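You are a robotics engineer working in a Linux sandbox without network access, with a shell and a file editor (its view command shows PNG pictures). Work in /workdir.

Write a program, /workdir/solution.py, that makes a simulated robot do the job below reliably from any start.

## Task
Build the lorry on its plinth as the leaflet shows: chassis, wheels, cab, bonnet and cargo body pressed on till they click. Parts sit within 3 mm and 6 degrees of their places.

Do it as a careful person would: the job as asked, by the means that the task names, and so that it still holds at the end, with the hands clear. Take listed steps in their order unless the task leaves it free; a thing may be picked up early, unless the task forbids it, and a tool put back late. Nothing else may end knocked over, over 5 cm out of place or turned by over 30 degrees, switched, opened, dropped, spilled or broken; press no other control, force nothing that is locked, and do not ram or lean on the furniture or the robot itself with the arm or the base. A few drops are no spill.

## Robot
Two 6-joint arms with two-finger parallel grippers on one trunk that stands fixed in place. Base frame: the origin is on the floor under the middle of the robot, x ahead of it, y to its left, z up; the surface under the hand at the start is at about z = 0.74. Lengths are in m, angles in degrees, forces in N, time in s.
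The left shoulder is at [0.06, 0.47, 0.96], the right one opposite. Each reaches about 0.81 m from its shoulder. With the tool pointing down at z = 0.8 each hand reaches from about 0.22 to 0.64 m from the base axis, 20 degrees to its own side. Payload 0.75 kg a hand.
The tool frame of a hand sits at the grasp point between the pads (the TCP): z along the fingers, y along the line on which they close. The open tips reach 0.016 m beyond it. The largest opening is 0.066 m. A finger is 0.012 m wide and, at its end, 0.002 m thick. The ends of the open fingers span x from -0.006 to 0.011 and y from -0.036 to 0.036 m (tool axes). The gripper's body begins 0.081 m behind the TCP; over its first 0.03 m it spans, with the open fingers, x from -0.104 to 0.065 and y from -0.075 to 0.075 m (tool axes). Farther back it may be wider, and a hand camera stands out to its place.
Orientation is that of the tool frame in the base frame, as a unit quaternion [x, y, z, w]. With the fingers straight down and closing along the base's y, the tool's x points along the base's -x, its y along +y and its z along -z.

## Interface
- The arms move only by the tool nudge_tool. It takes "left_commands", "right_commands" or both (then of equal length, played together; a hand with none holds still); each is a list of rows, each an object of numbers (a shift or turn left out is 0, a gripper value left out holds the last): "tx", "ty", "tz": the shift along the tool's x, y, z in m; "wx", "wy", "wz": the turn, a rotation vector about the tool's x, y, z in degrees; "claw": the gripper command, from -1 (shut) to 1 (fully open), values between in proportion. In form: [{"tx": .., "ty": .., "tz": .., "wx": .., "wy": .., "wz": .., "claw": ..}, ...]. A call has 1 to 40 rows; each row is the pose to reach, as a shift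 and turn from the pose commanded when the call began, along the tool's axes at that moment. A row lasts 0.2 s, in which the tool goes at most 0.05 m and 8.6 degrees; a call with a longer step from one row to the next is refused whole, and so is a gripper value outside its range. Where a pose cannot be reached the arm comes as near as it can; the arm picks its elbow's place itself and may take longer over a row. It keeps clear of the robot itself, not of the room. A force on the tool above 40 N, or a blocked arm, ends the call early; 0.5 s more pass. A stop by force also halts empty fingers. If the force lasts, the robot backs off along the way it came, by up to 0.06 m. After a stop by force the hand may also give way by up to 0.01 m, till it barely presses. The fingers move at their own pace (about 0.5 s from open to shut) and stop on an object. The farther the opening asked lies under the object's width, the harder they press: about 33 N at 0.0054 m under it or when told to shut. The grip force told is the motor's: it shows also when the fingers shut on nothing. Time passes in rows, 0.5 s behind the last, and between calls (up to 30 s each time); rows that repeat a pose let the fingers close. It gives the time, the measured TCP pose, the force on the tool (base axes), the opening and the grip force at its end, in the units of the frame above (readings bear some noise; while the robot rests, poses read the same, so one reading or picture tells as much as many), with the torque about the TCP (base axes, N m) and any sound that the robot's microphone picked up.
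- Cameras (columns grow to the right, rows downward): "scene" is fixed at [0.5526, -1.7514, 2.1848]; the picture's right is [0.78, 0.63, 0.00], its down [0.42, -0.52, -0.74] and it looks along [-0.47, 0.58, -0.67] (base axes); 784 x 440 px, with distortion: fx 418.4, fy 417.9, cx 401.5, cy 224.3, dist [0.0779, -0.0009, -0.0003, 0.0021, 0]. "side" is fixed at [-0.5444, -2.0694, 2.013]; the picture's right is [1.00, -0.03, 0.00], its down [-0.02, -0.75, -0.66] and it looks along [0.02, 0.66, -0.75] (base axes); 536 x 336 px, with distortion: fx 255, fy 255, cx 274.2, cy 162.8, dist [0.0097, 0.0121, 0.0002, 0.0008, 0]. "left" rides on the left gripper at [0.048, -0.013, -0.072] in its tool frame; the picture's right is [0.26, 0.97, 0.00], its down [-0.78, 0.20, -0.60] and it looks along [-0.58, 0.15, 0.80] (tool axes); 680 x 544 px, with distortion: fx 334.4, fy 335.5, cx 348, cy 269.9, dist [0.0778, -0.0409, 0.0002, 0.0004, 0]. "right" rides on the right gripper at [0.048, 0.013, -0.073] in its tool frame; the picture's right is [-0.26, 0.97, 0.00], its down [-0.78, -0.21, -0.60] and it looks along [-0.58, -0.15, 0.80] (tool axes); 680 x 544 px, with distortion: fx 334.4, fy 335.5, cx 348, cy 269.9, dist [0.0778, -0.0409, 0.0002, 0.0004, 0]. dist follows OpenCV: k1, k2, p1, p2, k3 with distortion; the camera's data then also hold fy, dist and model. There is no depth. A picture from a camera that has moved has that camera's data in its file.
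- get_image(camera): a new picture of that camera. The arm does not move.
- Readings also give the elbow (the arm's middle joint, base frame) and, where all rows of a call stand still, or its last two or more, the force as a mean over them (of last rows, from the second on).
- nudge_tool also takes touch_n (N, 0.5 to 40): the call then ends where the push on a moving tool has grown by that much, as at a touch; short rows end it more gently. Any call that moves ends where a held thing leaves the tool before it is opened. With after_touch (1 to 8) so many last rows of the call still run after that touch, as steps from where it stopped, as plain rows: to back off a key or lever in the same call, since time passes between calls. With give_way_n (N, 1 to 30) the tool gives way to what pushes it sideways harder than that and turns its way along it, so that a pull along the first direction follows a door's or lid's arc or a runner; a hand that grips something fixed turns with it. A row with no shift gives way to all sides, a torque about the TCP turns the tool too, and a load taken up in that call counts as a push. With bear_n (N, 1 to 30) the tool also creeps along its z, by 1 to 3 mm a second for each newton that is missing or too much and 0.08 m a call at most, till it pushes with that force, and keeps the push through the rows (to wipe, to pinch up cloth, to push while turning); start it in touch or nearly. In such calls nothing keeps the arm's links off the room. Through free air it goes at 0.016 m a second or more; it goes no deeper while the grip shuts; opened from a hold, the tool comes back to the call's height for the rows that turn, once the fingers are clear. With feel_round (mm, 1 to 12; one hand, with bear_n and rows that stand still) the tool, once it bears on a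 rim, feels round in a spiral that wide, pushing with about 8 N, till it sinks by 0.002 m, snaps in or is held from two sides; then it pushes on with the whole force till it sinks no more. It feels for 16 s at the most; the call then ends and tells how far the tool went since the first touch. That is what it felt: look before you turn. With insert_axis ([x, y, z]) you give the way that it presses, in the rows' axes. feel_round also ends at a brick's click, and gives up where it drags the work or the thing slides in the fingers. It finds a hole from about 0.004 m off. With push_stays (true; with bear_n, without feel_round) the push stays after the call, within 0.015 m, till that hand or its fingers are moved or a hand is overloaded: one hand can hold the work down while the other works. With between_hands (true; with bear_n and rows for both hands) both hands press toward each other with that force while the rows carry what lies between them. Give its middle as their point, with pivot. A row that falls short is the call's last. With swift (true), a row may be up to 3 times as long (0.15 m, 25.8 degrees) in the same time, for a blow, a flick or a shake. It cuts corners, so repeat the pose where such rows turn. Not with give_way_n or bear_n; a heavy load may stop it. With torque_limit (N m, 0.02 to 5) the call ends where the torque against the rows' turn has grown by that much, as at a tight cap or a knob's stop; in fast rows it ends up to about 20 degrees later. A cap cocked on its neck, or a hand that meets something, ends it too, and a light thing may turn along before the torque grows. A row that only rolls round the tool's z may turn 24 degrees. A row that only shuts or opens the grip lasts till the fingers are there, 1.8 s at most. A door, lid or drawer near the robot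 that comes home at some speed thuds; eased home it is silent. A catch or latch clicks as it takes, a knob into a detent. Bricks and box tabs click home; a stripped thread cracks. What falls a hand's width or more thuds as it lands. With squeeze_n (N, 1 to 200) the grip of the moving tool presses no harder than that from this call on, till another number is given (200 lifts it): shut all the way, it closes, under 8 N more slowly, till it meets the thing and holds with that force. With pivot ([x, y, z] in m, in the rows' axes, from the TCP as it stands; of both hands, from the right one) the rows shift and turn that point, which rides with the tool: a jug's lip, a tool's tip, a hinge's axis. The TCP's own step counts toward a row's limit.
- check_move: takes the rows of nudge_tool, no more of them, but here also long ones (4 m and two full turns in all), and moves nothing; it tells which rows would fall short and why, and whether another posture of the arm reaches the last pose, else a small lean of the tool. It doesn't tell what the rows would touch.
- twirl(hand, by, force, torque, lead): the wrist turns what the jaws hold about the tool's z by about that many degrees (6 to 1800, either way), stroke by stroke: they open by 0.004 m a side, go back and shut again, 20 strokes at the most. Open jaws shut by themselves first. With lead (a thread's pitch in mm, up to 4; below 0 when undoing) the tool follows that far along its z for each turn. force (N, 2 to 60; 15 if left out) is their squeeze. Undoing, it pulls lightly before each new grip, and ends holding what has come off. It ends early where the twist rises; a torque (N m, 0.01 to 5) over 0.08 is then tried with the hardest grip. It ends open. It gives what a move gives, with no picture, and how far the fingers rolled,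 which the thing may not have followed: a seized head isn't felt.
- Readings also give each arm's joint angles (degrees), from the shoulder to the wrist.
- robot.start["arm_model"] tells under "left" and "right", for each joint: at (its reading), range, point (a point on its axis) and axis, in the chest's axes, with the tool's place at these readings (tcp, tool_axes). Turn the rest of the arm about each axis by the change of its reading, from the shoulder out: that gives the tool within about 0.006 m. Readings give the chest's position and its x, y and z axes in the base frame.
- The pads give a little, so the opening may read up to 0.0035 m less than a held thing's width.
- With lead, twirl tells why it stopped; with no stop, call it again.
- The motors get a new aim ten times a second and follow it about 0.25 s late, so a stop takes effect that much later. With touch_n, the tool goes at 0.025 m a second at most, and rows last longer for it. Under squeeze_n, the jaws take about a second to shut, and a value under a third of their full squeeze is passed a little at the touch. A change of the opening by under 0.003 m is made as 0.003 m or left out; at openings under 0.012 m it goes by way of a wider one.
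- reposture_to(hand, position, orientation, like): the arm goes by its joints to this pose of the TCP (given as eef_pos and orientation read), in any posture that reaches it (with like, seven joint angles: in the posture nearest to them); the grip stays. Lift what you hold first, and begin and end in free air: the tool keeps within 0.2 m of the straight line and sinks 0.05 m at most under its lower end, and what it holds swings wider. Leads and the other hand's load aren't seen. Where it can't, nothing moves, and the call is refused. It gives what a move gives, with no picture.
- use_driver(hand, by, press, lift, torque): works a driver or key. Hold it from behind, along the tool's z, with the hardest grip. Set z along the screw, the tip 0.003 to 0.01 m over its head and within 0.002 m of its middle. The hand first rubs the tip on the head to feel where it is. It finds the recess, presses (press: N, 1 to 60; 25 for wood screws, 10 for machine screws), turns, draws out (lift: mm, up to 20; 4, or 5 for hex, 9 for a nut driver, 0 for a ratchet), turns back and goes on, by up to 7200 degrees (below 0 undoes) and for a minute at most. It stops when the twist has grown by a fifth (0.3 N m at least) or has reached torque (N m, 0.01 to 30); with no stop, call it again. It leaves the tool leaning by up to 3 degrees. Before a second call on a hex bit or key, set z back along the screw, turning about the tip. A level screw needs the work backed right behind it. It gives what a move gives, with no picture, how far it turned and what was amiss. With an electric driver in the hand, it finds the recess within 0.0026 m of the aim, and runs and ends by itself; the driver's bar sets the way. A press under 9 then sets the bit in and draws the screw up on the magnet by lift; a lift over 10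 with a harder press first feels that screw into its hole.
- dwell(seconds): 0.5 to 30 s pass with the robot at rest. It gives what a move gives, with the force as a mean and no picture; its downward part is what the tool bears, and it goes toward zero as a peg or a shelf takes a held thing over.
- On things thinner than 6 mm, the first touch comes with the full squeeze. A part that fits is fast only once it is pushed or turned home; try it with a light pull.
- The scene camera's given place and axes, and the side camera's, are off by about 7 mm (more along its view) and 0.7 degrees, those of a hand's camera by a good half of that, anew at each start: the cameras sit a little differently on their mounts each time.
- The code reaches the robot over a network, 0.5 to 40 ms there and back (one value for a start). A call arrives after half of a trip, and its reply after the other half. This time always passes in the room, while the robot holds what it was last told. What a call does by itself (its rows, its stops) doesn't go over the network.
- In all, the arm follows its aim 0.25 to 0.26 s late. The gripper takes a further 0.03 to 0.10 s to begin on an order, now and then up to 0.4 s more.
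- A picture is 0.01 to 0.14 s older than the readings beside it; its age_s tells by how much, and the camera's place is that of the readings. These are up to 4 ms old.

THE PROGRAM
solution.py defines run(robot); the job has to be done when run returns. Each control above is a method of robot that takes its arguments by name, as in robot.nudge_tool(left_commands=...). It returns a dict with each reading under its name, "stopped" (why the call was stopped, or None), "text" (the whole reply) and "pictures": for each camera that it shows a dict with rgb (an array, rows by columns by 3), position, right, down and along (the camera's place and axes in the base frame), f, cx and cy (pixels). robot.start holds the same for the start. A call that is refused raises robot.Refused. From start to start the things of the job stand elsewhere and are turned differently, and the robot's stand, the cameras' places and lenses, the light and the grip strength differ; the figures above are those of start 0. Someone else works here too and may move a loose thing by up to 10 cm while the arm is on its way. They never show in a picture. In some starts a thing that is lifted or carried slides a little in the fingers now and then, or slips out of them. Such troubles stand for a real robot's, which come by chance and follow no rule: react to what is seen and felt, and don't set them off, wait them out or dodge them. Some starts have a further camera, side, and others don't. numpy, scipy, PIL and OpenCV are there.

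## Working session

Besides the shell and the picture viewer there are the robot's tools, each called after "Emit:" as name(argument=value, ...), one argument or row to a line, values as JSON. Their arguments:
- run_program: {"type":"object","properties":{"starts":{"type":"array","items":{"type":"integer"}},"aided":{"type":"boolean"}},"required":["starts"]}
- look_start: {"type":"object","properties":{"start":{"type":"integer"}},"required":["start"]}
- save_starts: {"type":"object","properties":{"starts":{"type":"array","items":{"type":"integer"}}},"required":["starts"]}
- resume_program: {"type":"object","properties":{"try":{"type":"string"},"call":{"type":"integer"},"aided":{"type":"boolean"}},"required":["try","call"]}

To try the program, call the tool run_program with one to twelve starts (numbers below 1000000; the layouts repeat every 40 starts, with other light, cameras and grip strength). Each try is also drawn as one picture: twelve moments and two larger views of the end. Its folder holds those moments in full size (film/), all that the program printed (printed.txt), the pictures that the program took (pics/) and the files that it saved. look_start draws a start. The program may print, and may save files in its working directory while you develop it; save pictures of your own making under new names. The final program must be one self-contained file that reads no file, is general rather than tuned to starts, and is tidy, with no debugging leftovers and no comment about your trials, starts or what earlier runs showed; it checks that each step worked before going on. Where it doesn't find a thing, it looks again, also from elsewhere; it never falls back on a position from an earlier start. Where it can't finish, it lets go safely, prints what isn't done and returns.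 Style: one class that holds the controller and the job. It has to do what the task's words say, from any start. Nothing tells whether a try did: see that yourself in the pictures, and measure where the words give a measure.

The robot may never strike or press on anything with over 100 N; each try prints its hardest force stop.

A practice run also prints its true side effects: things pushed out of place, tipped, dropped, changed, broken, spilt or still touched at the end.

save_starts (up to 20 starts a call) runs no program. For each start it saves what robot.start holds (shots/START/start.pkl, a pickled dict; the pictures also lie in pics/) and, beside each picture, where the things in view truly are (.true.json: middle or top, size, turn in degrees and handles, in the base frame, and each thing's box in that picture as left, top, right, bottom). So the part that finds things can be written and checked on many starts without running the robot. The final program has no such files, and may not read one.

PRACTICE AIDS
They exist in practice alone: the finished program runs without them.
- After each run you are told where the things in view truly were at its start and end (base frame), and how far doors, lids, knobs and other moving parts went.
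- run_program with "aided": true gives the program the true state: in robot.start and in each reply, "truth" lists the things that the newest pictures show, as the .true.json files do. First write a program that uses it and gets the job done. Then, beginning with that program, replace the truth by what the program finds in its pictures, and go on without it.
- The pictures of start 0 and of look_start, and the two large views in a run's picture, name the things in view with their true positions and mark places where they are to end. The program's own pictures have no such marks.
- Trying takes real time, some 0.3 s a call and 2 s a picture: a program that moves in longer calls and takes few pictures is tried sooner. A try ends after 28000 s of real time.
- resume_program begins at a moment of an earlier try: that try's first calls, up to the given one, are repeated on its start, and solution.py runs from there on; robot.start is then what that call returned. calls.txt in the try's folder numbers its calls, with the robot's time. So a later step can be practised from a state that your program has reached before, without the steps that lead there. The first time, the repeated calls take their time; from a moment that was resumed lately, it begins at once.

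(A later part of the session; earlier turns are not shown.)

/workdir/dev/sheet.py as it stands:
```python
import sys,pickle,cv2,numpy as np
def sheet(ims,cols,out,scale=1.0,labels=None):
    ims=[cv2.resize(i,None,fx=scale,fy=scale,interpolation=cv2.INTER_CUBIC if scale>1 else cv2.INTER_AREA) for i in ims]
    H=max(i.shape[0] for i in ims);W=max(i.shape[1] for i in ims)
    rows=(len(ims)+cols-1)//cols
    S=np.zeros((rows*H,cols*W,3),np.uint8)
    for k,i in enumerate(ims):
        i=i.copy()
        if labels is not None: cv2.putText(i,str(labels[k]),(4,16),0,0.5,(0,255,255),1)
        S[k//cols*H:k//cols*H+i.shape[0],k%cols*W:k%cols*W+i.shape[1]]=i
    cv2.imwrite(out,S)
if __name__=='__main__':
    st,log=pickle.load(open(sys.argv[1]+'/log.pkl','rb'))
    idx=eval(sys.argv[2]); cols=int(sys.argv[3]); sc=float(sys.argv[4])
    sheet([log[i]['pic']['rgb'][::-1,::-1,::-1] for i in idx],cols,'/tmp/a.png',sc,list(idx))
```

```bash
cd /workdir && cat dev/models.py dev/params.json dev/eng.py dev/m0.py
```

```text
import json,os
V={}
if os.path.exists('/workdir/dev/params.json'): V=json.load(open('/workdir/dev/params.json'))
USED={}
def P(part):
    def v(name,d):
        k=part+'.'+name; USED[k]=d; return V.get(k,d)
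    return v
COL=dict(mat=(62,108,80),wood=(200,170,120),slate=(118,122,128),brass=(150,115,25),steel=(170,170,165),black=(70,70,74),hole=(22,24,22),tan=(215,175,110),floor=(110,80,45),
  glass=(110,140,150),pane=(70,75,80),red=(200,50,42),grey=(140,145,150),leather=(135,72,52),olive=(85,98,48),blue=(45,80,150),cream=(210,200,175),amber=(215,115,45),stand=(160,120,65),tyre=(62,62,66),finger=(45,43,42),white=(235,235,225),grille=(50,55,52))
PAINTS=list(COL)
def peg(at,r,z0,z1,paint,ch=1.5,dr=0.8): return [rod('z',at,r,z0,z1-ch,paint),rod('z',at,r,z1-ch,z1,paint,tip=r-dr)]
def pm(a): return (-a,a)
def rounded(hx,hy,r):
    return [(sx*(hx-r)+r*np.cos(a),sy*(hy-r)+r*np.sin(a)) for k,(sx,sy) in enumerate(((1,1),(-1,1),(-1,-1),(1,-1))) for a in (k+np.arange(4)/3)*np.pi/2]
def chamfered(a,b,c,d=None):
    d=d or c
    return [(a[0],b[0]),(a[1],b[0]),(a[1],b[1]-d),(a[1]-c,b[1]),(a[0]+c,b[1]),(a[0],b[1]-d)]
def table(): return [box((-0,900),(-600,700),(-20,0),'wood')]
def mat(side):
    v=P('mat'+side); s=1 if side=='L' else -1
    S=[prism('z',rounded(v('hx',165),v('hy',165),v('r',10)),0,8,'mat')]
    for k,x in enumerate((v('c0',-113 if s>0 else -110),v('c1',-23 if s>0 else -10))):
        y=v('cy',134*s); w=P('cradle')
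        S+=[box((x-w('hx',22),x+w('hx',22)),(y+q*w('in',10),y+q*w('out',14)),(8,w('h',23)),'stand') for q in(1,-1)]
    if s<0:
        w=P('holder')
        for x in (v('h0',100),v('h1',142)):
            y=v('hy0',-20)
            S+=[box((x+q*w('in',2.5),x+q*w('out',7)),(y-w('hy',28),y+w('hy',28)),(8,w('h',18)),'stand') for q in(1,-1)]
    return S
def plinth():
    v=P('plinth'); h=v('h',12); S=[box(pm(155),pm(72),(0,h),'slate')]
    for x,r in ((v('x0',-40),v('r0',4.5)),(v('x1',36),v('r1',3.2))):
        S+=[rod('z',(x,0),v('rf',11),h,v('hf',15),'brass',tip=v('rf2',9)),rod('z',(x,0),v('r',7.5),v('hf',15),v('top',48),'brass')]+peg((x,0),r,v('top',48),57,'steel',2,1)
    return S
def chassis():
    v=P('chassis'); top=v('top',24); w=v('w',20)
    S=[box((v('x0',-138),144),pm(w),(v('bot',14),top),'black'),box((-144,v('bx',-138)),pm(v('bw',44)),(v('bz0',14),v('bz1',24)),'black')]
    for x in (v('a0',-98),v('a1',84)):
        z=v('az',7)
        S+=[box((x-v('ab',7),x+v('ab',7)),pm(v('aw',29)),(0,v('ah',14)),'black')]
        S+=mirrored([rod('y',(x,z),v('ar',4),v('aw',29),v('ae',42),'steel'),rod('y',(x,z),v('ar',4),v('ae',42),44,'steel',tip=v('at',3))])
    for x,r in ((v('h0',-40),v('hr0',5)),(v('h1',36),v('hr1',3.6))): S+=[rod('z',(x,0),r,top,top+0.02,'hole')]
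    return S
def cab():
    v=P('cab'); hd=v('dash',42); hb=v('back',73)
    S=[box(pm(30),pm(46),(0,v('floor',8)-0.1),'tan'),box((v('d1',-20),v('b0',26)),pm(v('si',41)),(1,v('floor',8)),'floor'),box((-30,v('d1',-20)),pm(46),(0.1,hd),'tan'),box((v('b0',26),30),pm(46),(0.1,hb),'tan'),
       box((v('s0',-27.5),v('s1',-22.5)),pm(v('sw',43)),(hd,hd+0.02),'floor'),box((v('b0',26)-0.02,30.02),pm(v('ww',21)),(v('w0',52),v('w1',65)),'pane')]
    S+=mirrored([box((-29,29),(v('si',41),v('so',45)),(0.1,v('door',36)),'tan'),box((v('p0',19),29.99),(v('p1',36),45.99),(0.1,hb-0.01),'tan')]+peg((v('px',24),v('py',41)),v('pr',3),hb,79,'tan'))
    return S
def bonnet():
    v=P('bonnet'); w=v('w',22); x0,x1=v('x0',-31),v('x1',35); zr=v('zr',44)
    S=[prism('x',chamfered(pm(w),(zr-0.5,50),v('c',6),50-zr),x0,x1,'tan')]
    fz=v('fz',20); f0,f1=v('f0',-25),v('f1',22); t=2.5; W=v('W',52)
    S+=mirrored([box((x0,x1),(v('wi',16),w),(v('z0',0),zr-0.5),'tan'),prism('y',[(f0,fz),(f1,fz),(f1,fz-t),(f0,fz-t)],w,W,'black'),
      prism('y',[(f0,fz),(-35,v('fa',13)),(-34,v('fa',13)-t),(f0,fz-t)],w,W,'black'),prism('y',[(f1,fz),(v('fx',35),v('fb',4)),(v('fx',35)-2,v('fb',4)-t),(f1,fz-t)],w,W,'black'),
      rod('x',(v('ly',37),v('lz',27)),v('lr',5),v('lx',-22),v('lx',-22)+7,'black',tip=3),rod('x',(v('ly',37),v('lz',27)),v('lr2',4.5),v('lx',-22)-0.3,v('lx',-22),'white')])
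    return S
def wheel():
    v=P('wheel'); w=v('w',9); R=v('R',26); c=v('c',3); r2=v('r2',23)
    return [rod('z',(0,0),R,-w+c,w-c,'tyre'),rod('z',(0,0),R,w-c,w,'tyre',tip=r2),rod('z',(0,0),R,c-w,-w,'tyre',tip=r2),rod('z',(0,0),v('rim',15),w,w+v('rz',0.3),'tan'),rod('z',(0,0),v('hub',5.5),w,w+v('hz',2),'tan'),rod('z',(0,0),v('hr',4.5),-w-0.02,-w,'hole')]
def radiator():
    v=P('radiator'); h=v('h',42)
    return [prism('x',chamfered(pm(22),(0,h),v('c',7),v('d',6)),-v('t',6),v('t',6),'tan'),box(pm(v('t',6)+0.02),pm(v('gw',17)),(v('g0',5),v('g1',34)),'grille'),rod('z',(0,0),v('cr',3),h,44,'steel')]
def engine():
    v=P('engine'); h=v('h',26)
    return [box(pm(22),pm(13),(v('z0',9),h),'grey'),box(pm(v('bx',21)),pm(v('by',12)),(0,v('z0',9)),'grey'),box((v('r0',-19),v('r1',7)),pm(v('rw',8)),(h,v('rh',32)),'red'),rod('z',(v('ax',15),0),v('ar',6.5),h,35,'black')]
def seat():
    v=P('seat'); z0=v('z0',9); z1=v('z1',17); x0=v('x0',5)
    return [box(pm(v('bx',11)),pm(v('by',12)),(0,z0),'black'),prism('y',chamfered((-12,12),(z0,z1),v('c',2)),-13,13,'leather'),prism('y',chamfered((x0,12),(z1-2,44),v('c2',2)),-v('w',13),v('w',13),'leather')]
def steering():
    v=P('steering'); S=[rod('z',(0,0),v('rb',7),0,v('hb',3),'black'),rod('z',(0,0),v('r',4.5),v('hb',3),v('hc',36),'black')]
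    R0,R1,z=v('R0',8.5),v('R1',11.5),v('z',36)
    for k in range(16):
        a,b=np.radians([k*22.5,k*22.5+22.5]); S.append(prism('z',[(r*np.cos(t),r*np.sin(t)) for r,t in((R0,a),(R1,a),(R1,b),(R0,b))],z,v('z1',39),'black'))
    return S
def tank():
    v=P('tank'); z0=v('z0',9); c=v('c',4.5); z1=v('z1',30.5); w=v('w',10)
    o=lambda e:[(-w+c,z0-e),(w-c,z0-e),(w+e,z0+c),(w+e,z1-c),(w-c,z1+e),(-w+c,z1+e),(-w-e,z1-c),(-w-e,z0+c)]
    return [box(pm(v('bx',8)),pm(v('by',19)),(0,z0+1),'black'),prism('y',o(0),-28,28,'grey')]+mirrored([prism('y',o(0.2),v('s0',15),v('s1',18),'black')])
def roof():
    v=P('roof'); a,b,c,y=v('a',8),v('b',11),v('c',13),v('y',40)
    return [prism('x',[(-46,0),(46,0),(46,a),(y,b),(v('y2',15),c),(-v('y2',15),c),(-y,b),(-46,a)],-29,29,'cream')]+[box((v('l0',-27),v('l1',-22)),(k*v('ld',12)-v('lw',2.3),k*v('ld',12)+v('lw',2.3)),(c-1,16),'amber') for k in(-1,0,1)]
def windscreen():
    v=P('windscreen')
    return [box(pm(2),pm(42),(0,38),'tan')]+mirrored([box(pm(2.02),(v('y0',1.5),v('y1',38)),(v('z0',15),v('z1',34)),'glass')])
def tailgate():
    v=P('tailgate')
    return [box(pm(2),pm(46),(0,26),'olive')]+mirrored([box(pm(2.02),(v('y0',28),v('y1',38)),(v('z0',18),v('z1',22)),'red')])
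def cargo():
    v=P('cargo'); f=v('floor',14); z0=v('z0',8); h=v('h',40); wo=v('wo',48.5); wi=v('wi',44.5)
    S=[box(pm(60),pm(wo-0.01),(z0,f),'olive'),box((-60,v('fx',-55)),pm(v('fw',49)),(z0,48),'olive'),box(pm(v('bx',50)),pm(v('by',20)),(0,z0),'olive')]
    S+=mirrored([box((-59.99,60),(wi,wo),(z0,h),'olive'),box((v('g0',49),v('g1',52)),(v('gy',40),wi),(f,h),'olive'),box((v('g2',57),59.99),(v('gy',40),wi),(f,h),'olive')]+peg((v('dx',-37),v('dy',21)),v('dr',3.5),f,v('dh',22),'olive'))
    return S+peg((v('sx',17),0),v('sr',3.5),f,v('sh',25),'steel')
def drum():
    v=P('drum'); return [rod('z',(0,0),v('r',13.7),0,v('h',42),'blue')]
MAKE=dict(table=table,matL=lambda:mat('L'),matR=lambda:mat('R'),plinth=plinth,chassis=chassis,cab=cab,bonnet=bonnet,wheel=wheel,radiator=radiator,engine=engine,seat=seat,steering=steering,tank=tank,roof=roof,windscreen=windscreen,tailgate=tailgate,cargo=cargo,drum=drum)
{
"bonnet.w": 23.39,
"bonnet.x0": -28.272,
"bonnet.x1": 35.318,
"bonnet.zr": 43.981,
"bonnet.c": 6.267,
"bonnet.fz": 22.101,
"bonnet.f0": -22.943,
"bonnet.f1": 19.125,
"bonnet.W": 52.101,
"bonnet.wi": 16.9,
"bonnet.z0": -0.189,
"bonnet.fa": 12.168,
"bonnet.fx": 35.153,
"bonnet.fb": 7.085,
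"bonnet.ly": 40.009,
"bonnet.lz": 27.715,
"bonnet.lr": 5.164,
"bonnet.lx": -21.911,
"bonnet.lr2": 4.981,
"cab.dash": 43.898,
"cab.back": 71.952,
"cab.floor": 8.881,
"cab.d1": -20.918,
"cab.b0": 26.509,
"cab.si": 43.094,
"cab.s0": -27.699,
"cab.s1": -23.332,
"cab.sw": 42.287,
"cab.ww": 21.988,
"cab.w0": 50.116,
"cab.w1": 64.097,
"cab.so": 46.042,
"cab.door": 35.842,
"cab.p0": 18.214,
"cab.p1": 38.068,
"cab.px": 23.523,
"cab.py": 40.046,
"cab.pr": 2.402,
"cargo.floor": 15.973,
"cargo.z0": 12.404,
"cargo.h": 40.183,
"cargo.wo": 49.983,
"cargo.wi": 46.381,
"cargo.fx": -56.095,
"cargo.fw": 49.928,
"cargo.bx": 54.021,
"cargo.by": 20.097,
"cargo.g0": 52.048,
"cargo.g1": 52.199,
"cargo.gy": 42.135,
"cargo.g2": 59.976,
"cargo.dx": -35.014,
"cargo.dy": 21.93,
"cargo.dr": 3.692,
"cargo.dh": 26.204,
"cargo.sx": 19.972,
"cargo.sr": 3.403,
"cargo.sh": 29.3,
"chassis.top": 23.911,
"chassis.w": 19.853,
"chassis.x0": -138.787,
"chassis.bot": 14.545,
"chassis.bx": -138.332,
"chassis.bw": 43.658,
"chassis.bz0": 14.869,
"chassis.bz1": 22.739,
"chassis.a0": -98.083,
"chassis.a1": 87.372,
"chassis.az": 8.416,
"chassis.ab": 4.169,
"chassis.aw": 31.526,
"chassis.ah": 14.088,
"chassis.ar": 2.984,
"chassis.ae": 44.033,
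"chassis.at": 3.0,
"chassis.h0": -33.083,
"chassis.hr0": 5.216,
"chassis.h1": 41.879,
"chassis.hr1": 3.512,
"drum.r": 14.643,
"drum.h": 43.198,
"engine.h": 24.665,
"engine.z0": 8.739,
"engine.bx": 21.768,
"engine.by": 12.942,
"engine.r0": -20.221,
"engine.r1": 7.911,
"engine.rw": 8.862,
"engine.rh": 30.389,
"engine.ax": 14.796,
"engine.ar": 6.553,
"matL.hx": 164.98,
"matL.hy": 165.059,
"matL.r": 8.189,
"matL.c0": -115.832,
"matL.c1": -25.804,
"matL.cy": 128.192,
"cradle.hx": 23.174,
"cradle.in": 9.588,
"cradle.out": 13.581,
"cradle.h": 25.166,
"matR.hx": 165.082,
"matR.hy": 164.947,
"matR.r": 8.339,
"matR.c0": -115.711,
"matR.c1": -10.911,
"matR.cy": -128.229,
"matR.h0": 98.303,
"matR.h1": 140.233,
"matR.hy0": -18.013,
"holder.in": 2.971,
"holder.out": 8.655,
"holder.hy": 29.925,
"holder.h": 16.773,
"plinth.h": 11.51,
"plinth.x0": -34.832,
"plinth.r0": 4.823,
"plinth.x1": 40.376,
"plinth.r1": 3.436,
"plinth.rf": 10.407,
"plinth.hf": 16.361,
"plinth.rf2": 7.888,
"plinth.r": 7.861,
"plinth.top": 48.187,
"radiator.h": 44.197,
"radiator.c": 5.957,
"radiator.d": 6.225,
"radiator.t": 6.071,
"radiator.gw": 18.01,
"radiator.g0": 1.986,
"radiator.g1": 37.225,
"radiator.cr": 2.902,
"roof.a": 8.278,
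"roof.b": 11.621,
"roof.c": 13.642,
"roof.y": 42.242,
"roof.y2": 15.212,
"roof.l0": -28.492,
"roof.l1": -22.218,
"roof.ld": 12.964,
"roof.lw": 2.862,
"seat.z0": 9.83,
"seat.z1": 13.989,
"seat.x0": 5.222,
"seat.bx": 11.876,
"seat.by": 12.873,
"seat.c": -0.012,
"seat.c2": 1.84,
"seat.w": 12.105,
"steering.rb": 7.481,
"steering.hb": 2.999,
"steering.r": 4.709,
"steering.hc": 34.798,
"steering.R0": 7.753,
"steering.R1": 11.663,
"steering.z": 36.76,
"steering.z1": 37.163,
"tailgate.y0": 27.947,
"tailgate.y1": 38.146,
"tailgate.z0": 17.492,
"tailgate.z1": 23.448,
"tank.z0": 9.366,
"tank.c": 3.585,
"tank.z1": 30.905,
"tank.w": 9.904,
"tank.bx": 8.846,
"tank.by": 18.888,
"tank.s0": 15.447,
"tank.s1": 18.561,
"wheel.w": 9.106,
"wheel.R": 25.665,
"wheel.c": 0.112,
"wheel.r2": 23.417,
"wheel.rim": 15.071,
"wheel.rz": 0.578,
"wheel.hub": 5.308,
"wheel.hz": 0.685,
"wheel.hr": 5.884,
"windscreen.y0": 1.659,
"windscreen.y1": 37.929,
"windscreen.z0": 14.944,
"windscreen.z1": 35.149
}import pickle,sys
sys.path.insert(0,'/workdir/dev')
for f in ('src/a_geo.py','dev/models.py','src/c_see.py'): exec(compile(open('/workdir/'+f).read(),f,'exec'))
from sheet import sheet
TONES=tones([COL[p] for p in PAINTS]); SPREADS=np.tile([0.45,0.10,0.13],(len(PAINTS),1))
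for p in ('steel','white','brass'): SPREADS[PAINTS.index(p)]=[0.9,0.15,0.4]
def campose(p):
    R=np.array([p['right'],p['down'],p['along']],float).T; u,_,v=np.linalg.svd(R); return pose(p['position'],u@v)
def flat(x,y,z,yaw): return pose((x,y,z),turn(Z,yaw+90))
def draw(view,items,chosen=None,crop=None,z=2,gamma=0.7,pitch=2.0):
    e=outline(view,items,chosen if chosen is not None else range(len(items)),pitch)
    x0,y0,w,h=crop or (0,0,*view.size)
    im=((np.clip(view.rgb,0,255)/255)**gamma*255).astype('u1')[...,::-1]
    M=np.array([[z,0,-x0*z],[0,z,-y0*z]],float)
    im=cv2.warpAffine(im,M,(int(w*z),int(h*z)),flags=cv2.INTER_CUBIC)
    for u,v in ((e.uv-[x0,y0])*z).round().astype(int):
        if 0<=u<im.shape[1] and 0<=v<im.shape[0]: im[v,u]=(255,0,255)
        if z>=2 and 0<=u<im.shape[1]-1 and 0<=v<im.shape[0]-1: im[v,u+1]=(255,0,255)
    return im
def best_shift(view,e,R=45,st=2):
    n=len(e.uv); k=np.random.default_rng(0).permutation(n)[:400]
    sh=np.stack(np.meshgrid(np.arange(-R,R+1,st),np.arange(-R,R+1,st)),-1).reshape(-1,2)
    uv=e.uv[k,None]+sh; nn=e.normal[k,None]
    dx,dy=(sample(cv2.GaussianBlur(g,(0,0),2),uv) for g in (view.dx,view.dy))
    a=np.linalg.norm(dx*nn[...,:1]+dy*nn[...,1:],axis=2)**2; b=np.linalg.norm(dx*nn[...,1:]-dy*nn[...,:1],axis=2)**2
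    m=a/(a+3+8*b)
    for s in (0,1): m=m*(0.2+0.8*likeness(view,sample(view.tones,uv+(8*s-4)*nn),e.paint[k,s,None]))
    return sh[(m*usable(view,uv)).sum(0).argmax()]
def balance(view,items):
    uv=np.stack(np.meshgrid(np.arange(10,670,12.),np.arange(10,540,12.)),-1).reshape(-1,2); uv=uv[usable(view,uv)]
    h=cast(items,np.zeros(3),sight(view,uv)); k=h.paint==PAINTS.index('mat')
    if k.sum()<50: k=h.paint>=0
    s=sample(view.tones,uv); view.cast=np.median(s[k]-TONES[h.paint[k]],0); return s-view.cast,h
def fitcam(view,world,C,sched=((24,(10,7,5)),(12,(5,3,2)),(6,(2,1.3,1)),(4,(1,.8))),shift=True,skip=(0,)):
    ch=[i for i in range(len(world)) if i not in skip]
    its=lambda:[(f,inverse(C)@T) for f,T in world]
    balance(view,its())
    if shift:
        s=best_shift(view,outline(view,its(),ch,6))/view.focal; C=C@step([0,0,0,s[1],-s[0],0]); balance(view,its())
    for reach,blurs in sched:
        e=outline(view,its(),ch); o,m=edge_candidates(view,e,reach); J=edge_rates(view,e); d=np.zeros(6)
        for b in blurs:
            for _ in range(4):
                t,w=assign(o,m,J@d,b); w=w/b**2
                d=np.linalg.solve(J.T@(J*w[:,None])+np.diag(1/np.array([.001]*3+[.003]*3)**2),J.T@(w*t))
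        C=C@inverse(step(d))
    return C,assign(o,m,J@d,0.8)[1].mean()
from eng import *
st,log=pickle.load(open('runs/007_start5/log.pkl','rb')); masks=pickle.load(open('dev/masks5.pkl','rb'))
def getview(i):
    l=log[i]; v=develop(l['pic']); p=l['pic']
    K=np.array([[p['f'],0,p['cx']],[0,p['fy'],p['cy']],[0,0,1.]])
    v.usable&=cv2.undistort(masks[l['hand']],K,np.array(p['dist']))==0; return v
def start_world():
    L=flat(0.406,0.369,0.74,-90); Rr=flat(0.406,-0.19,0.74,-88)
    W=[('table',pose((0.2,0,0.74))),('matL',L),('matR',Rr),('plinth',flat(.4,.106,.74,-94)),('chassis',flat(.408,.267,.748,-90)),('cab',flat(.528,.385,.748,-90)),('bonnet',flat(.377,.401,.748,-90)),
    ('engine',flat(.267,.415,.748,78)),('radiator',flat(.383,.549,.74,7)),('seat',flat(.477,.524,.748,-55)),('seat',flat(.467,.461,.748,-47)),('steering',flat(.458,.373,.748,-90)),('tank',flat(.532,.493,.748,-90)),
    ('windscreen',flat(.549,-.204,.748,-88)),('tailgate',flat(.507,-.206,.748,-88)),('roof',flat(.522,-.083,.748,-88)),('drum',flat(.452,-.076,.748,0)),('drum',flat(.266,-.22,.748,0)),('cargo',flat(.284,-.067,.748,-2)),
    ('wheel',pose((.292,.503,.774),turn(X,-90))),('wheel',pose((.382,.503,.774),turn(X,-90))),('wheel',Rr@pose((-.11,-.134,.034),turn(X,90))),('wheel',Rr@pose((-.01,-.134,.034),turn(X,90))),('wheel',pose((.443,-.243,.757)))]
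    return [list(w) for w in W]
def forms(): return {k:shape(f()) for k,f in MAKE.items()}
if __name__=='__main__':
    import time
    W=start_world(); F=forms(); world=[(F[n],T) for n,T in W]; cams=[]; t=time.time()
    for i in range(len(log)):
        v=getview(i); C,s=fitcam(v,world,campose(log[i]['pic'])); cams.append(C)
        print(i,'%.2f'%s,(gap(campose(log[i]['pic']),C)*[1e3,1e3,1e3,57,57,57]).round().astype(int),end=' | ')
    print(time.time()-t); pickle.dump((W,cams),open('dev/state5.pkl','wb'))
    idx=[1,10,29,48,58,74,87,104,118]
    sheet([draw(getview(i),[(f,inverse(cams[i])@T) for f,T in world],crop=(130,40,420,330),z=1.5) for i in idx],3,'/tmp/a.png',1,idx)
```

```bash
cd /workdir && cat dev/base0.py dev/ba.py dev/show.py dev/up.py dev/sheet.py; cat solution.py | head -5; ls runs runs/006_start3 runs/006_start3/pics
```

```text
import numpy as np, cv2, pickle, time
from scipy.spatial.transform import Rotation as Rot
DOWN=np.diag([-1.,1,-1])
def Rz(a): return Rot.from_euler('z',a,degrees=True).as_matrix()
def Ry(a): return Rot.from_euler('y',a,degrees=True).as_matrix()
def Rx(a): return Rot.from_euler('x',a,degrees=True).as_matrix()
class B:
    def __init__(s,robot):
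        s.r=robot; s.last=robot.start; s.cmd={}; s.log=[]
        for h in ('left','right'): s.cmd[h]=s.meas(h)
    def meas(s,h): return np.array(s.last[h+'_eef_pos']),Rot.from_quat(s.last[h+'_orientation']).as_matrix()
    def go(s,h,p,R,claw=None,step=0.04,hold=2,**kw):
        p=np.array(p,float)
        while True:
            p0,R0=s.cmd[h]
            d=R0.T@(p-p0); w=Rot.from_matrix(R0.T@R).as_rotvec(degrees=True)
            n=int(max(1,np.ceil(np.linalg.norm(d)/step),np.ceil(np.linalg.norm(w)/8)))
            m=min(n,40-hold)
            rows=[]
            for i in list(range(1,m+1))+[m]*hold:
                f=i/n
                r=dict(zip(('tx','ty','tz','wx','wy','wz'),map(float,np.r_[d*f,w*f])))
                if claw is not None: r['claw']=claw
                rows.append(r)
            s.last=s.r.nudge_tool(**{h+'_commands':rows},**kw)
            f=m/n
            s.cmd[h]=(p0+R0@d*f,R0@Rot.from_rotvec(w*f,degrees=True).as_matrix())
            pm,Rm=s.meas(h)
            print(h,'cmd',s.cmd[h][0].round(4),'err mm',((pm-s.cmd[h][0])*1e3).round(1),'rot',Rot.from_matrix(Rm@s.cmd[h][1].T).as_rotvec(degrees=True).round(2),'F',s.last[h+'_force'],'q',s.last[h+'_joint angles'],s.last['stopped'],list(s.last.get('pictures',{})))
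            if m==n or s.last['stopped']: return s.last
    def pic(s,h,tag=''):
        r=s.r.get_image(camera=h)
        s.log.append(dict(tag=tag,hand=h,pic=r['pictures'][h],read={k:v for k,v in s.last.items() if k!='pictures'},truth=r.get('truth')))
        return r
    def save(s): pickle.dump((s.r.start,s.log),open('log.pkl','wb'))
SG={'left':-1,'right':1}
L1,L2,L3,A0=0.30594,0.3,0.1997,11.31
def fk(h,q):
    s=SG[h]; B0=Rz(s*q[0]); ez=np.array([0,0,1.])
    E=np.array([0.06,-s*0.47,0.96])+B0@Ry(q[1]+A0)@ez*L1
    F=B0@Ry(q[1]+q[2]); W=E+F@ez*L2
    R=F@Rz(s*q[3])@Ry(q[4])@Rz(s*q[5])
    return W+R@ez*L3,R
def ik(h,p,R):
    s=SG[h]; w=np.array(p)-R[:,2]*L3-[0.06,-s*0.47,0.96]
    q1=np.degrees(np.arctan2(w[1],w[0])); r=np.hypot(w[0],w[1]); d=np.hypot(r,w[2])
    c=(d*d-L1*L1-L2*L2)/(2*L1*L2)
    if abs(c)>1: return None
    e=np.arccos(c); a=np.arctan2(r,w[2])-np.arctan2(L2*np.sin(e),L1+L2*np.cos(e))
    q2=np.degrees(a)-A0; q3=np.degrees(e)+A0
    M=(Rz(q1)@Ry(q2+q3)).T@R
    q5=np.degrees(np.arccos(np.clip(M[2,2],-1,1))); q4=np.degrees(np.arctan2(M[1,2],M[0,2])); q6=np.degrees(np.arctan2(M[2,1],-M[2,0]))
    return np.array([s*q1,q2,q3,s*q4,q5,s*q6])
def ok(q): return q is not None and -100<q[1]<67 and 30<q[2]<170 and abs(q[3])<100 and 12<q[4]<120 and abs(q[5])<168
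def camT(h):
    s=SG[h]
    C=np.array([[-0.256*s,0.967,0],[-0.775,-0.205*s,-0.597],[-0.578,-0.152*s,0.802]]).T
    u,_,v=np.linalg.svd(C); return np.array([0.0477,0.0125*s,-0.0725]),u@v
def view(h,T,d,dist,off=0.15,zmin=0.84,qref=None,extra=None):
    """pose whose camera sees T along direction d"""
    c,C=camT(h); d=np.array(d,float); d/=np.linalg.norm(d)
    a=C@np.array([0,off,1.]); a/=np.linalg.norm(a)
    R0=Rot.align_vectors([d],[a])[0].as_matrix(); best=None
    for roll in range(0,360,10):
        R=Rot.from_rotvec(d*np.radians(roll)).as_matrix()@R0
        p=np.array(T)-d*dist-R@c; q=ik(h,p,R)
        if not ok(q): continue
        pts=np.array([[0,.036,.016],[0,-.036,.016]]+[[x,y,z] for x in(-.104,.065) for y in(-.075,.075) for z in(-.081,-.2)])@R.T+p
        if pts[:,2].min()<zmin: continue
        if extra and not extra(pts): continue
        cost=abs(q[3])+0.5*abs(q[5])+max(0,60-q[2])*2
        if qref is not None: cost+=0.5*np.abs(q-qref).sum()
        if best is None or cost<best[0]: best=(cost,p,R,q)
    return best
def goq(b,h,q,hold=2,claw=None):
    p0,R0=b.cmd[h]; q0=ik(h,p0,R0)
    for n in range(1,200):
        P=[fk(h,q0+(q-q0)*i/n) for i in range(n+1)]
        if all(np.linalg.norm(P[i+1][0]-P[i][0])<0.045 and Rot.from_matrix(P[i][1].T@P[i+1][1]).magnitude()<np.radians(8) for i in range(n)): break
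    P=P[1:]+[P[-1]]*hold
    while P:
        seg,P=P[:40],P[40:]; p0,R0=b.cmd[h]
        rows=[dict(zip(('tx','ty','tz','wx','wy','wz'),map(float,np.r_[R0.T@(p-p0),Rot.from_matrix(R0.T@R).as_rotvec(degrees=True)]))) for p,R in seg]
        if claw is not None:
            for r in rows: r['claw']=claw
        b.last=b.r.nudge_tool(**{h+'_commands':rows}); b.cmd[h]=seg[-1]
        if b.last['stopped']: print('STOP',b.last['stopped']); break
    qm=np.delete(b.last[h+'_joint angles'],2)
    b.qlog=getattr(b,'qlog',[])+[(h,q,qm,b.last[h+'_eef_pos'],b.last[h+'_orientation'])]
    print(h,q.round(1),(qm-q).round(1))
from m0 import *
import scipy.sparse as sp, base0
from scipy.optimize import least_squares
def interp(solids,spacing=0.001):
    I,J,Wt=[],[],[]; off=0; r=0
    for a,b,_ in solids:
        n=len(a); Vv=np.vstack([a,b])/1000
        for i in range(n):
            for p,q in ((i,(i+1)%n),(n+i,n+(i+1)%n),(i,n+i)):
                c=max(1,round(np.linalg.norm(Vv[q]-Vv[p])/spacing)); f=(np.arange(c)+.5)/c
                I+=list(range(r,r+c))*2; J+=[off+p]*c+[off+q]*c; Wt+=list(1-f)+list(f); r+=c
        off+=2*n
    return sp.csr_matrix((Wt,(I,J)),shape=(r,off))
def verts(s): return np.vstack([np.vstack(x[:2]) for x in s])/1000
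def derivs(names):
    D={}
    for n in names:
        USED.clear(); s=MAKE[n](); M=interp(s); v0=verts(s); D[n]={}
        for k,d in list(USED.items()):
            old=V.get(k,d); V[k]=old+0.01; D[n][k]=(M@((verts(MAKE[n]())-v0)/0.01),d); V[k]=old
    return D
def kincam(h,q,x,sg=None):
    """x: 6 offsets(deg), 6 mount(mm,deg), 3 sag"""
    q=np.array(q,float); a2=np.radians(q[1]+11.31); a3=np.radians(q[1]+q[2])
    _,R=base0.fk(h,q); rad=base0.Rz(base0.SG[h]*q[0])[:,0]; tz=R[:,2]@rad
    dq=np.array(x[:6]); dq[1]+=x[12]*(np.sin(a2)*1.0+0.55*np.sin(a3)+0.2*tz); dq[2]+=x[13]*(np.sin(a3)+0.35*tz)
    ax=base0.Rz(base0.SG[h]*q[0])@base0.Ry(q[1]+q[2])@base0.Rz(base0.SG[h]*q[3])
    tq=np.cross(R[:,2],-Z); dq[4]+=x[14]*(tq@ax[:,1]); dq[3]+=x[15]*(tq@ax[:,2])*base0.SG[h]
    p,R=base0.fk(h,q+dq); c,C=base0.camT(h)
    return pose(p,R)@pose(c,C)@step(np.array(x[6:12])*([1e-3]*3+[np.pi/180]*3))
SC=np.array([1e3]*3+[180/np.pi*3]*3)
def qof(l): return base0.ik(l['hand'],l['read'][l['hand']+'_eef_pos'],Rotation.from_quat(l['read'][l['hand']+'_orientation']).as_matrix())
def fitkin(cams,good):
    out={}; pred=list(cams)
    for h in ('left','right'):
        ii=[i for i,l in enumerate(log) if l['hand']==h]; Q={i:qof(log[i]) for i in ii}
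        f=lambda x:np.r_[np.concatenate([gap(kincam(h,Q[i],x),cams[i])*SC*good[i] for i in ii]),x/np.array([3]*6+[4]*3+[.5]*3+[2]*4)]
        r=least_squares(f,np.zeros(16),loss='soft_l1',max_nfev=15); out[h]=r.x
        for i in ii: pred[i]=kincam(h,Q[i],r.x)
        E=np.array([gap(pred[i],cams[i])*SC for i in ii]); print(h,r.x.round(2),'mad',(np.median(np.abs(E),0)*1.48/[1,1,1,3,3,3]).round(2))
    return out,pred
def ba(W,cams,pred,views,reach,blurs,psig=1.5,ps=1.0,W0=None):
    F=forms(); names=sorted({n for n,_ in W}); D=derivs(names); keys=sorted({k for n in D for k in D[n]}); ki={k:j for j,k in enumerate(keys)}; dflt={k:D[n][k][1] for n in D for k in D[n]}
    nc,nb=len(cams),len(W); N=6*nc+6*nb+len(keys); data=[]
    for i,v in views.items():
        its=[(F[n],inverse(cams[i])@T) for n,T in W]; balance(v,its)
        e=outline(v,its,range(1,nb),3.0); o,m=edge_candidates(v,e,reach); Jc=edge_rates(v,e); J=np.zeros((len(o),6+6*nb+len(keys))); J[:,:6]=-Jc
        for b in np.unique(e.item):
            k=e.item==b; Tb=its[b][1]; J[k,6+6*b:12+6*b]=Jc[k]@adjoint(Tb)
            for key,(dp,_) in D[W[b][0]].items(): J[k,6+6*nb+ki[key]]=((dp[e.index[k]]@Tb[:3,:3].T)*Jc[k,:3]).sum(1)
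        cols=np.r_[6*i+np.arange(6),6*nc+np.arange(J.shape[1]-6)]; used=np.abs(J).sum(0)>0
        data.append((i,cols[used],J[:,used].astype('f4'),o,m,e.item))
    prior=np.zeros(N); sig=np.ones(N)
    for i in range(nc): prior[6*i:6*i+6]=gap(cams[i],pred[i]); sig[6*i:6*i+6]=psig/SC
    for b,(n,T) in enumerate(W):
        s=6*nc+6*b; prior[s:s+6]=gap(T,W0[b][1])
        sig[s:s+6]=[.005]*3+[.03,.03,1e-5] if n=='wheel' else [.005,.005,1e-5,1e-5,1e-5,.02] if n[:3]=='mat' else [.0003,.0003,1e-5,1e-5,1e-5,.006]
    for k,j in ki.items(): prior[6*nc+6*nb+j]=dflt[k]-V.get(k,dflt[k]); sig[6*nc+6*nb+j]=ps
    d=np.zeros(N)
    for b in blurs:
        for _ in range(3):
            H=np.diag(1/sig**2); g=prior/sig**2; sc={}
            for i,cols,J,o,m,it in data:
                t,w=assign(o,m,J@d[cols],b); sc[i]=w.mean(); w=w/max(b,1.2)**2/2
                Jw=J.astype('f8')*w[:,None]; H[np.ix_(cols,cols)]+=J.T@Jw; g[cols]+=Jw.T@t
            d=np.linalg.solve(H,g)
    for i in range(nc): cams[i]=cams[i]@step(d[6*i:6*i+6])
    for b in range(nb): W[b][1]=W[b][1]@step(d[6*nc+6*b:][:6])
    for k,j in ki.items(): V[k]=round(V.get(k,dflt[k])+d[6*nc+6*nb+j],3)
    print('reach',reach,'score',np.mean(list(sc.values())).round(3),flush=True)
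    return sc
def save(W,cams):
    pickle.dump((W,cams),open('dev/state5.pkl','wb')); json.dump(V,open('dev/params.json','w'),indent=0)
def showV():
    for p in sorted({k.split('.')[0] for k in V}): print(p,' '.join('%s=%.1f'%(k.split('.')[1],v) for k,v in V.items() if k.split('.')[0]==p))
def colours(W,cams,views):
    F=forms(); S=[];Pn=[]
    for i,v in views.items():
        its=[(F[n],inverse(cams[i])@T) for n,T in W]; s,h=balance(v,its); S.append(s); Pn.append(h.paint)
    S=np.vstack(S);Pn=np.concatenate(Pn)
    for j,p in enumerate(PAINTS):
        if (Pn==j).sum()>10:
            m=np.median(S[Pn==j],0); print(p,m.round(2),TONES[j].round(2),(1.48*np.median(np.abs(S[Pn==j]-m),0)).round(2),(Pn==j).sum())
class Lazy(dict):
    def items(s): return ((i,getview(i)) for i in range(len(log)))
if __name__=='__main__':
    W,cams=pickle.load(open('dev/state5.pkl','rb')); W0=start_world(); views=Lazy()
    for rnd,(reach,blurs,psig) in enumerate([(20,(9,6,4),2),(16,(7,4,3),1.5),(10,(4,3,2),1.5),(6,(2.5,1.5),2),(4,(1.5,1),2)]):
        x,pred=fitkin(cams,np.ones(len(cams)))
        if rnd<3: cams=list(pred)
        ba(W,cams,pred,views,reach,blurs,psig,1.0 if rnd>1 else 0.6,W0)
    save(W,cams); showV(); colours(W,cams,views)
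    for n,T in W: print(n,T[:3,3].round(4),np.degrees(np.arctan2(T[1,0],T[0,0])).round(1),end=' | ')
from m0 import *
def vcam(view,C,target,half,px):
    """upright virtual camera looking at target; half = half width in m"""
    a=unit(target-C[:3,3]); r=unit(np.cross(a,Z)) if abs(a[2])<0.97 else unit(np.cross(a,X)); R=np.c_[r,np.cross(a,r),a]
    f=px/2/half*np.linalg.norm(target-C[:3,3]); K2=np.array([[f,0,px/2],[0,f,px/2],[0,0,1]])
    K=np.array([[view.focal[0],0,view.centre[0]],[0,view.focal[1],view.centre[1]],[0,0,1]])
    return K2@R.T@C[:3,:3]@np.linalg.inv(K)
def crop(view,C,world,target,half,px=380,over=True,gamma=0.65,chosen=None):
    H=vcam(view,C,np.array(target),half,px)
    im=cv2.warpPerspective(((np.clip(view.rgb,0,255)/255)**gamma*255).astype('u1')[...,::-1],H,(px,px),flags=cv2.INTER_CUBIC)
    if over:
        e=outline(view,[(f,inverse(C)@T) for f,T in world],chosen or range(len(world)),2.0)
        for u,v in cv2.perspectiveTransform(e.uv[None],H)[0].round().astype(int):
            if 0<=u<px-1 and 0<=v<px-1: im[v:v+1+(px>300),u:u+2]=(255,0,255)
    return im
def ortho(view,C,T,axis,level,lims,s=5,gamma=0.6,stretch=True):
    (a0,a1),(b0,b1)=lims; A,B=np.meshgrid(np.arange(a0,a1,1/s),np.arange(b1,b0,-1/s))
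    Pw=apply(inverse(C)@T,ring(axis,np.c_[A.ravel(),B.ravel()],level)/1000)
    m=pixels(view,Pw).reshape(A.shape+(2,)).astype('f'); im=cv2.remap(view.rgb,m,None,cv2.INTER_CUBIC)
    lo,hi=np.percentile(im,[0.5,97]) if stretch else (0,255); im=(np.clip((im-lo)/(hi-lo),0,1)**gamma*255).astype('u1')[...,::-1].copy()
    for a in range(int(np.ceil(a0/10))*10,int(a1),10):
        for b in range(int(np.ceil(b0/10))*10,int(b1),10): cv2.drawMarker(im,(int(round((a-a0)*s)),int(round((b1-b)*s))),(0,255,255),cv2.MARKER_CROSS,4)
        cv2.putText(im,str(a),(int((a-a0)*s)-8,im.shape[0]-3),0,0.35,(255,0,255))
    for b in range(int(np.ceil(b0/10))*10,int(b1),10): cv2.putText(im,str(b),(0,int((b1-b)*s)+3),0,0.35,(255,0,255))
    return im
if __name__=='__main__':
    W,cams=pickle.load(open('dev/state5.pkl','rb')); F=forms(); world=[(F[n],T) for n,T in W]; ims=[]; lab=[]
    for b,half,idx,*off in eval(sys.argv[1]):
        f,T=world[b]; c=apply(T,(f.low+f.high)/2 if not off else np.array(off[0])/1000)
        for i in idx: ims.append(crop(getview(i),cams[i],world,c,half/1000)); lab.append('%s %d'%(W[b][0],i))
    sheet(ims,5,sys.argv[2] if len(sys.argv)>2 else '/tmp/a.png',1,lab)
import sys,pickle; sys.path.insert(0,'/workdir/dev')
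from cam import *
from sheet import sheet
def upright(p,c=(348,235),W=380,H=380,z=1.0,gamma=0.7):
    r=rays(p,[c])[0]; u=proj(p,[p['position']+r*0.15,p['position']+r*0.15+[0,0,0.002]]); d=u[1]-u[0]
    a=np.degrees(np.arctan2(d[0],-d[1]))
    M=cv2.getRotationMatrix2D(c,a,z); M[:,2]+=np.array([W*z/2,H*z/2])-c
    im=cv2.warpAffine(p['rgb'],M,(int(W*z),int(H*z)),flags=cv2.INTER_CUBIC)
    return ((im/255.)**gamma*255).astype('u1')[...,::-1]
if __name__=='__main__':
    st,log=pickle.load(open(sys.argv[1]+'/log.pkl','rb'))
    idx=eval(sys.argv[2]); cols=int(sys.argv[3]); z=float(sys.argv[4]); W=int(sys.argv[5])
    sheet([upright(log[i]['pic'],z=z,W=W,H=W) for i in idx],cols,sys.argv[6] if len(sys.argv)>6 else '/tmp/a.png',1,list(idx))
import sys,pickle,cv2,numpy as np
def sheet(ims,cols,out,scale=1.0,labels=None):
    ims=[cv2.resize(i,None,fx=scale,fy=scale,interpolation=cv2.INTER_CUBIC if scale>1 else cv2.INTER_AREA) for i in ims]
    H=max(i.shape[0] for i in ims);W=max(i.shape[1] for i in ims)
    rows=(len(ims)+cols-1)//cols
    S=np.zeros((rows*H,cols*W,3),np.uint8)
    for k,i in enumerate(ims):
        i=i.copy()
        if labels is not None: cv2.putText(i,str(labels[k]),(4,16),0,0.5,(0,255,255),1)
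        S[k//cols*H:k//cols*H+i.shape[0],k%cols*W:k%cols*W+i.shape[1]]=i
    cv2.imwrite(out,S)
if __name__=='__main__':
    st,log=pickle.load(open(sys.argv[1]+'/log.pkl','rb'))
    idx=eval(sys.argv[2]); cols=int(sys.argv[3]); sc=float(sys.argv[4])
    sheet([log[i]['pic']['rgb'][::-1,::-1,::-1] for i in idx],cols,'/tmp/a.png',sc,list(idx))
import numpy as np, cv2, pickle, time
from scipy.spatial.transform import Rotation as Rot
DOWN=np.diag([-1.,1,-1])
def Rz(a): return Rot.from_euler('z',a,degrees=True).as_matrix()
def Ry(a): return Rot.from_euler('y',a,degrees=True).as_matrix()
runs:
002_start1
004_start0
005_start3
006_start3
007_start5

runs/006_start3:
calls.txt
film
film.png
log.pkl
pics
printed.txt
solution.py

runs/006_start3/pics:
000_left.json
000_left.png
000_right.json
000_right.png
000_scene.json
000_scene.png
000_side.json
000_side.png
004_left.json
004_left.png
006_left.json
006_left.png
009_left.json
009_left.png
011_left.json
011_left.png
013_left.json
013_left.png
016_left.json
016_left.png
018_left.json
018_left.png
020_left.json
020_left.png
022_left.json
022_left.png
025_left.json
025_left.png
027_left.json
027_left.png
030_left.json
030_left.png
035_right.json
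035_right.png
037_right.json
037_right.png
040_right.json
040_right.png
042_right.json
042_right.png
045_right.json
045_right.png
047_right.json
047_right.png
```

View /workdir/start0/pics/000_scene.png

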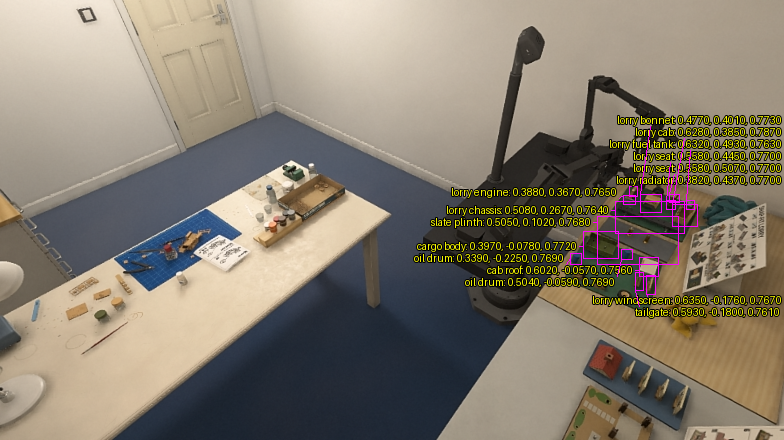

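```bash
cd /workdir && python3 -c "
import sys; sys.path.insert(0,'dev')
import pickle,cv2,numpy as np
from sheet import sheet
st,log=pickle.load(open('runs/006_start3/log.pkl','rb'))
print([ (i,l['tag']) for i,l in enumerate(log)])
sheet([l['pic']['rgb'][...,::-1] for l in log],6,'/tmp/a.png',0.45,list(range(len(log))))
"
```

```text
[(0, ''), (1, ''), (2, ''), (3, ''), (4, ''), (5, ''), (6, ''), (7, ''), (8, ''), (9, ''), (10, ''), (11, ''), (12, ''), (13, ''), (14, ''), (15, ''), (16, ''), (17, '')]
```

View /tmp/a.png

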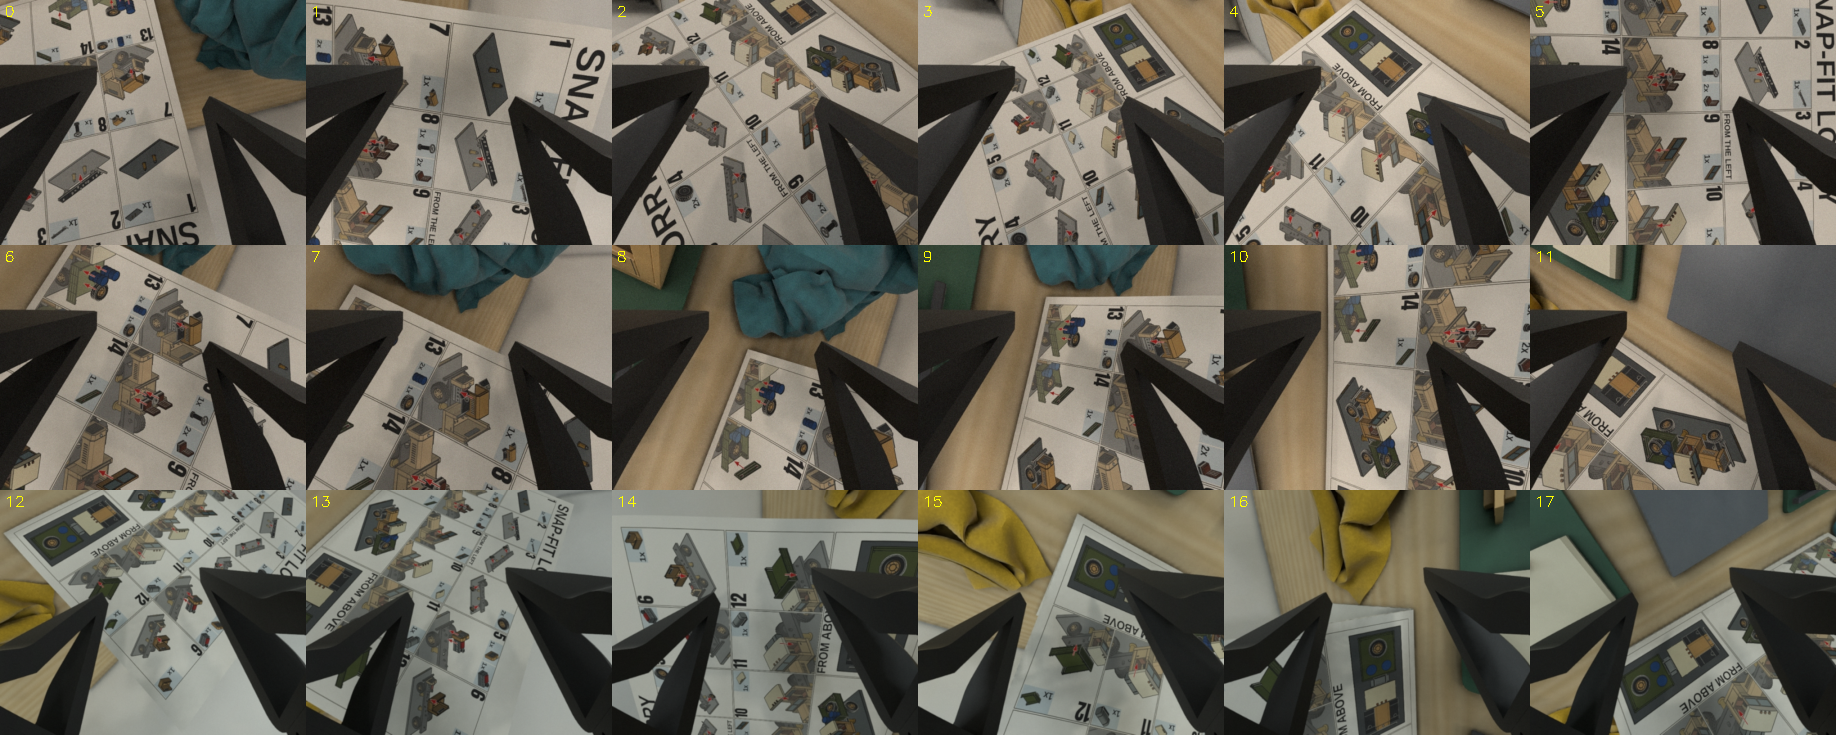

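```bash
cd /workdir && python3 -c "
import sys; sys.path.insert(0,'dev')
import pickle,cv2,numpy as np
from sheet import sheet
st,log=pickle.load(open('runs/006_start3/log.pkl','rb'))
def c(i,x,y,a,w=300,h=220,z=3):
    M=cv2.getRotationMatrix2D((x,y),a,z); M[:,2]+=np.array([w*z/2,h*z/2])-(x,y)
    return cv2.warpAffine(log[i]['pic']['rgb'][...,::-1],M,(w*z,h*z),flags=cv2.INTER_CUBIC)
sheet([c(11,420,430,215),c(17,230,400,-40)],2,'/tmp/a.png',1)
" && python3 dev/show.py '[(4,75,[0,2,4,7,9,11,14,16,18,19])]' /tmp/b.png
```

```text
(no output)
```

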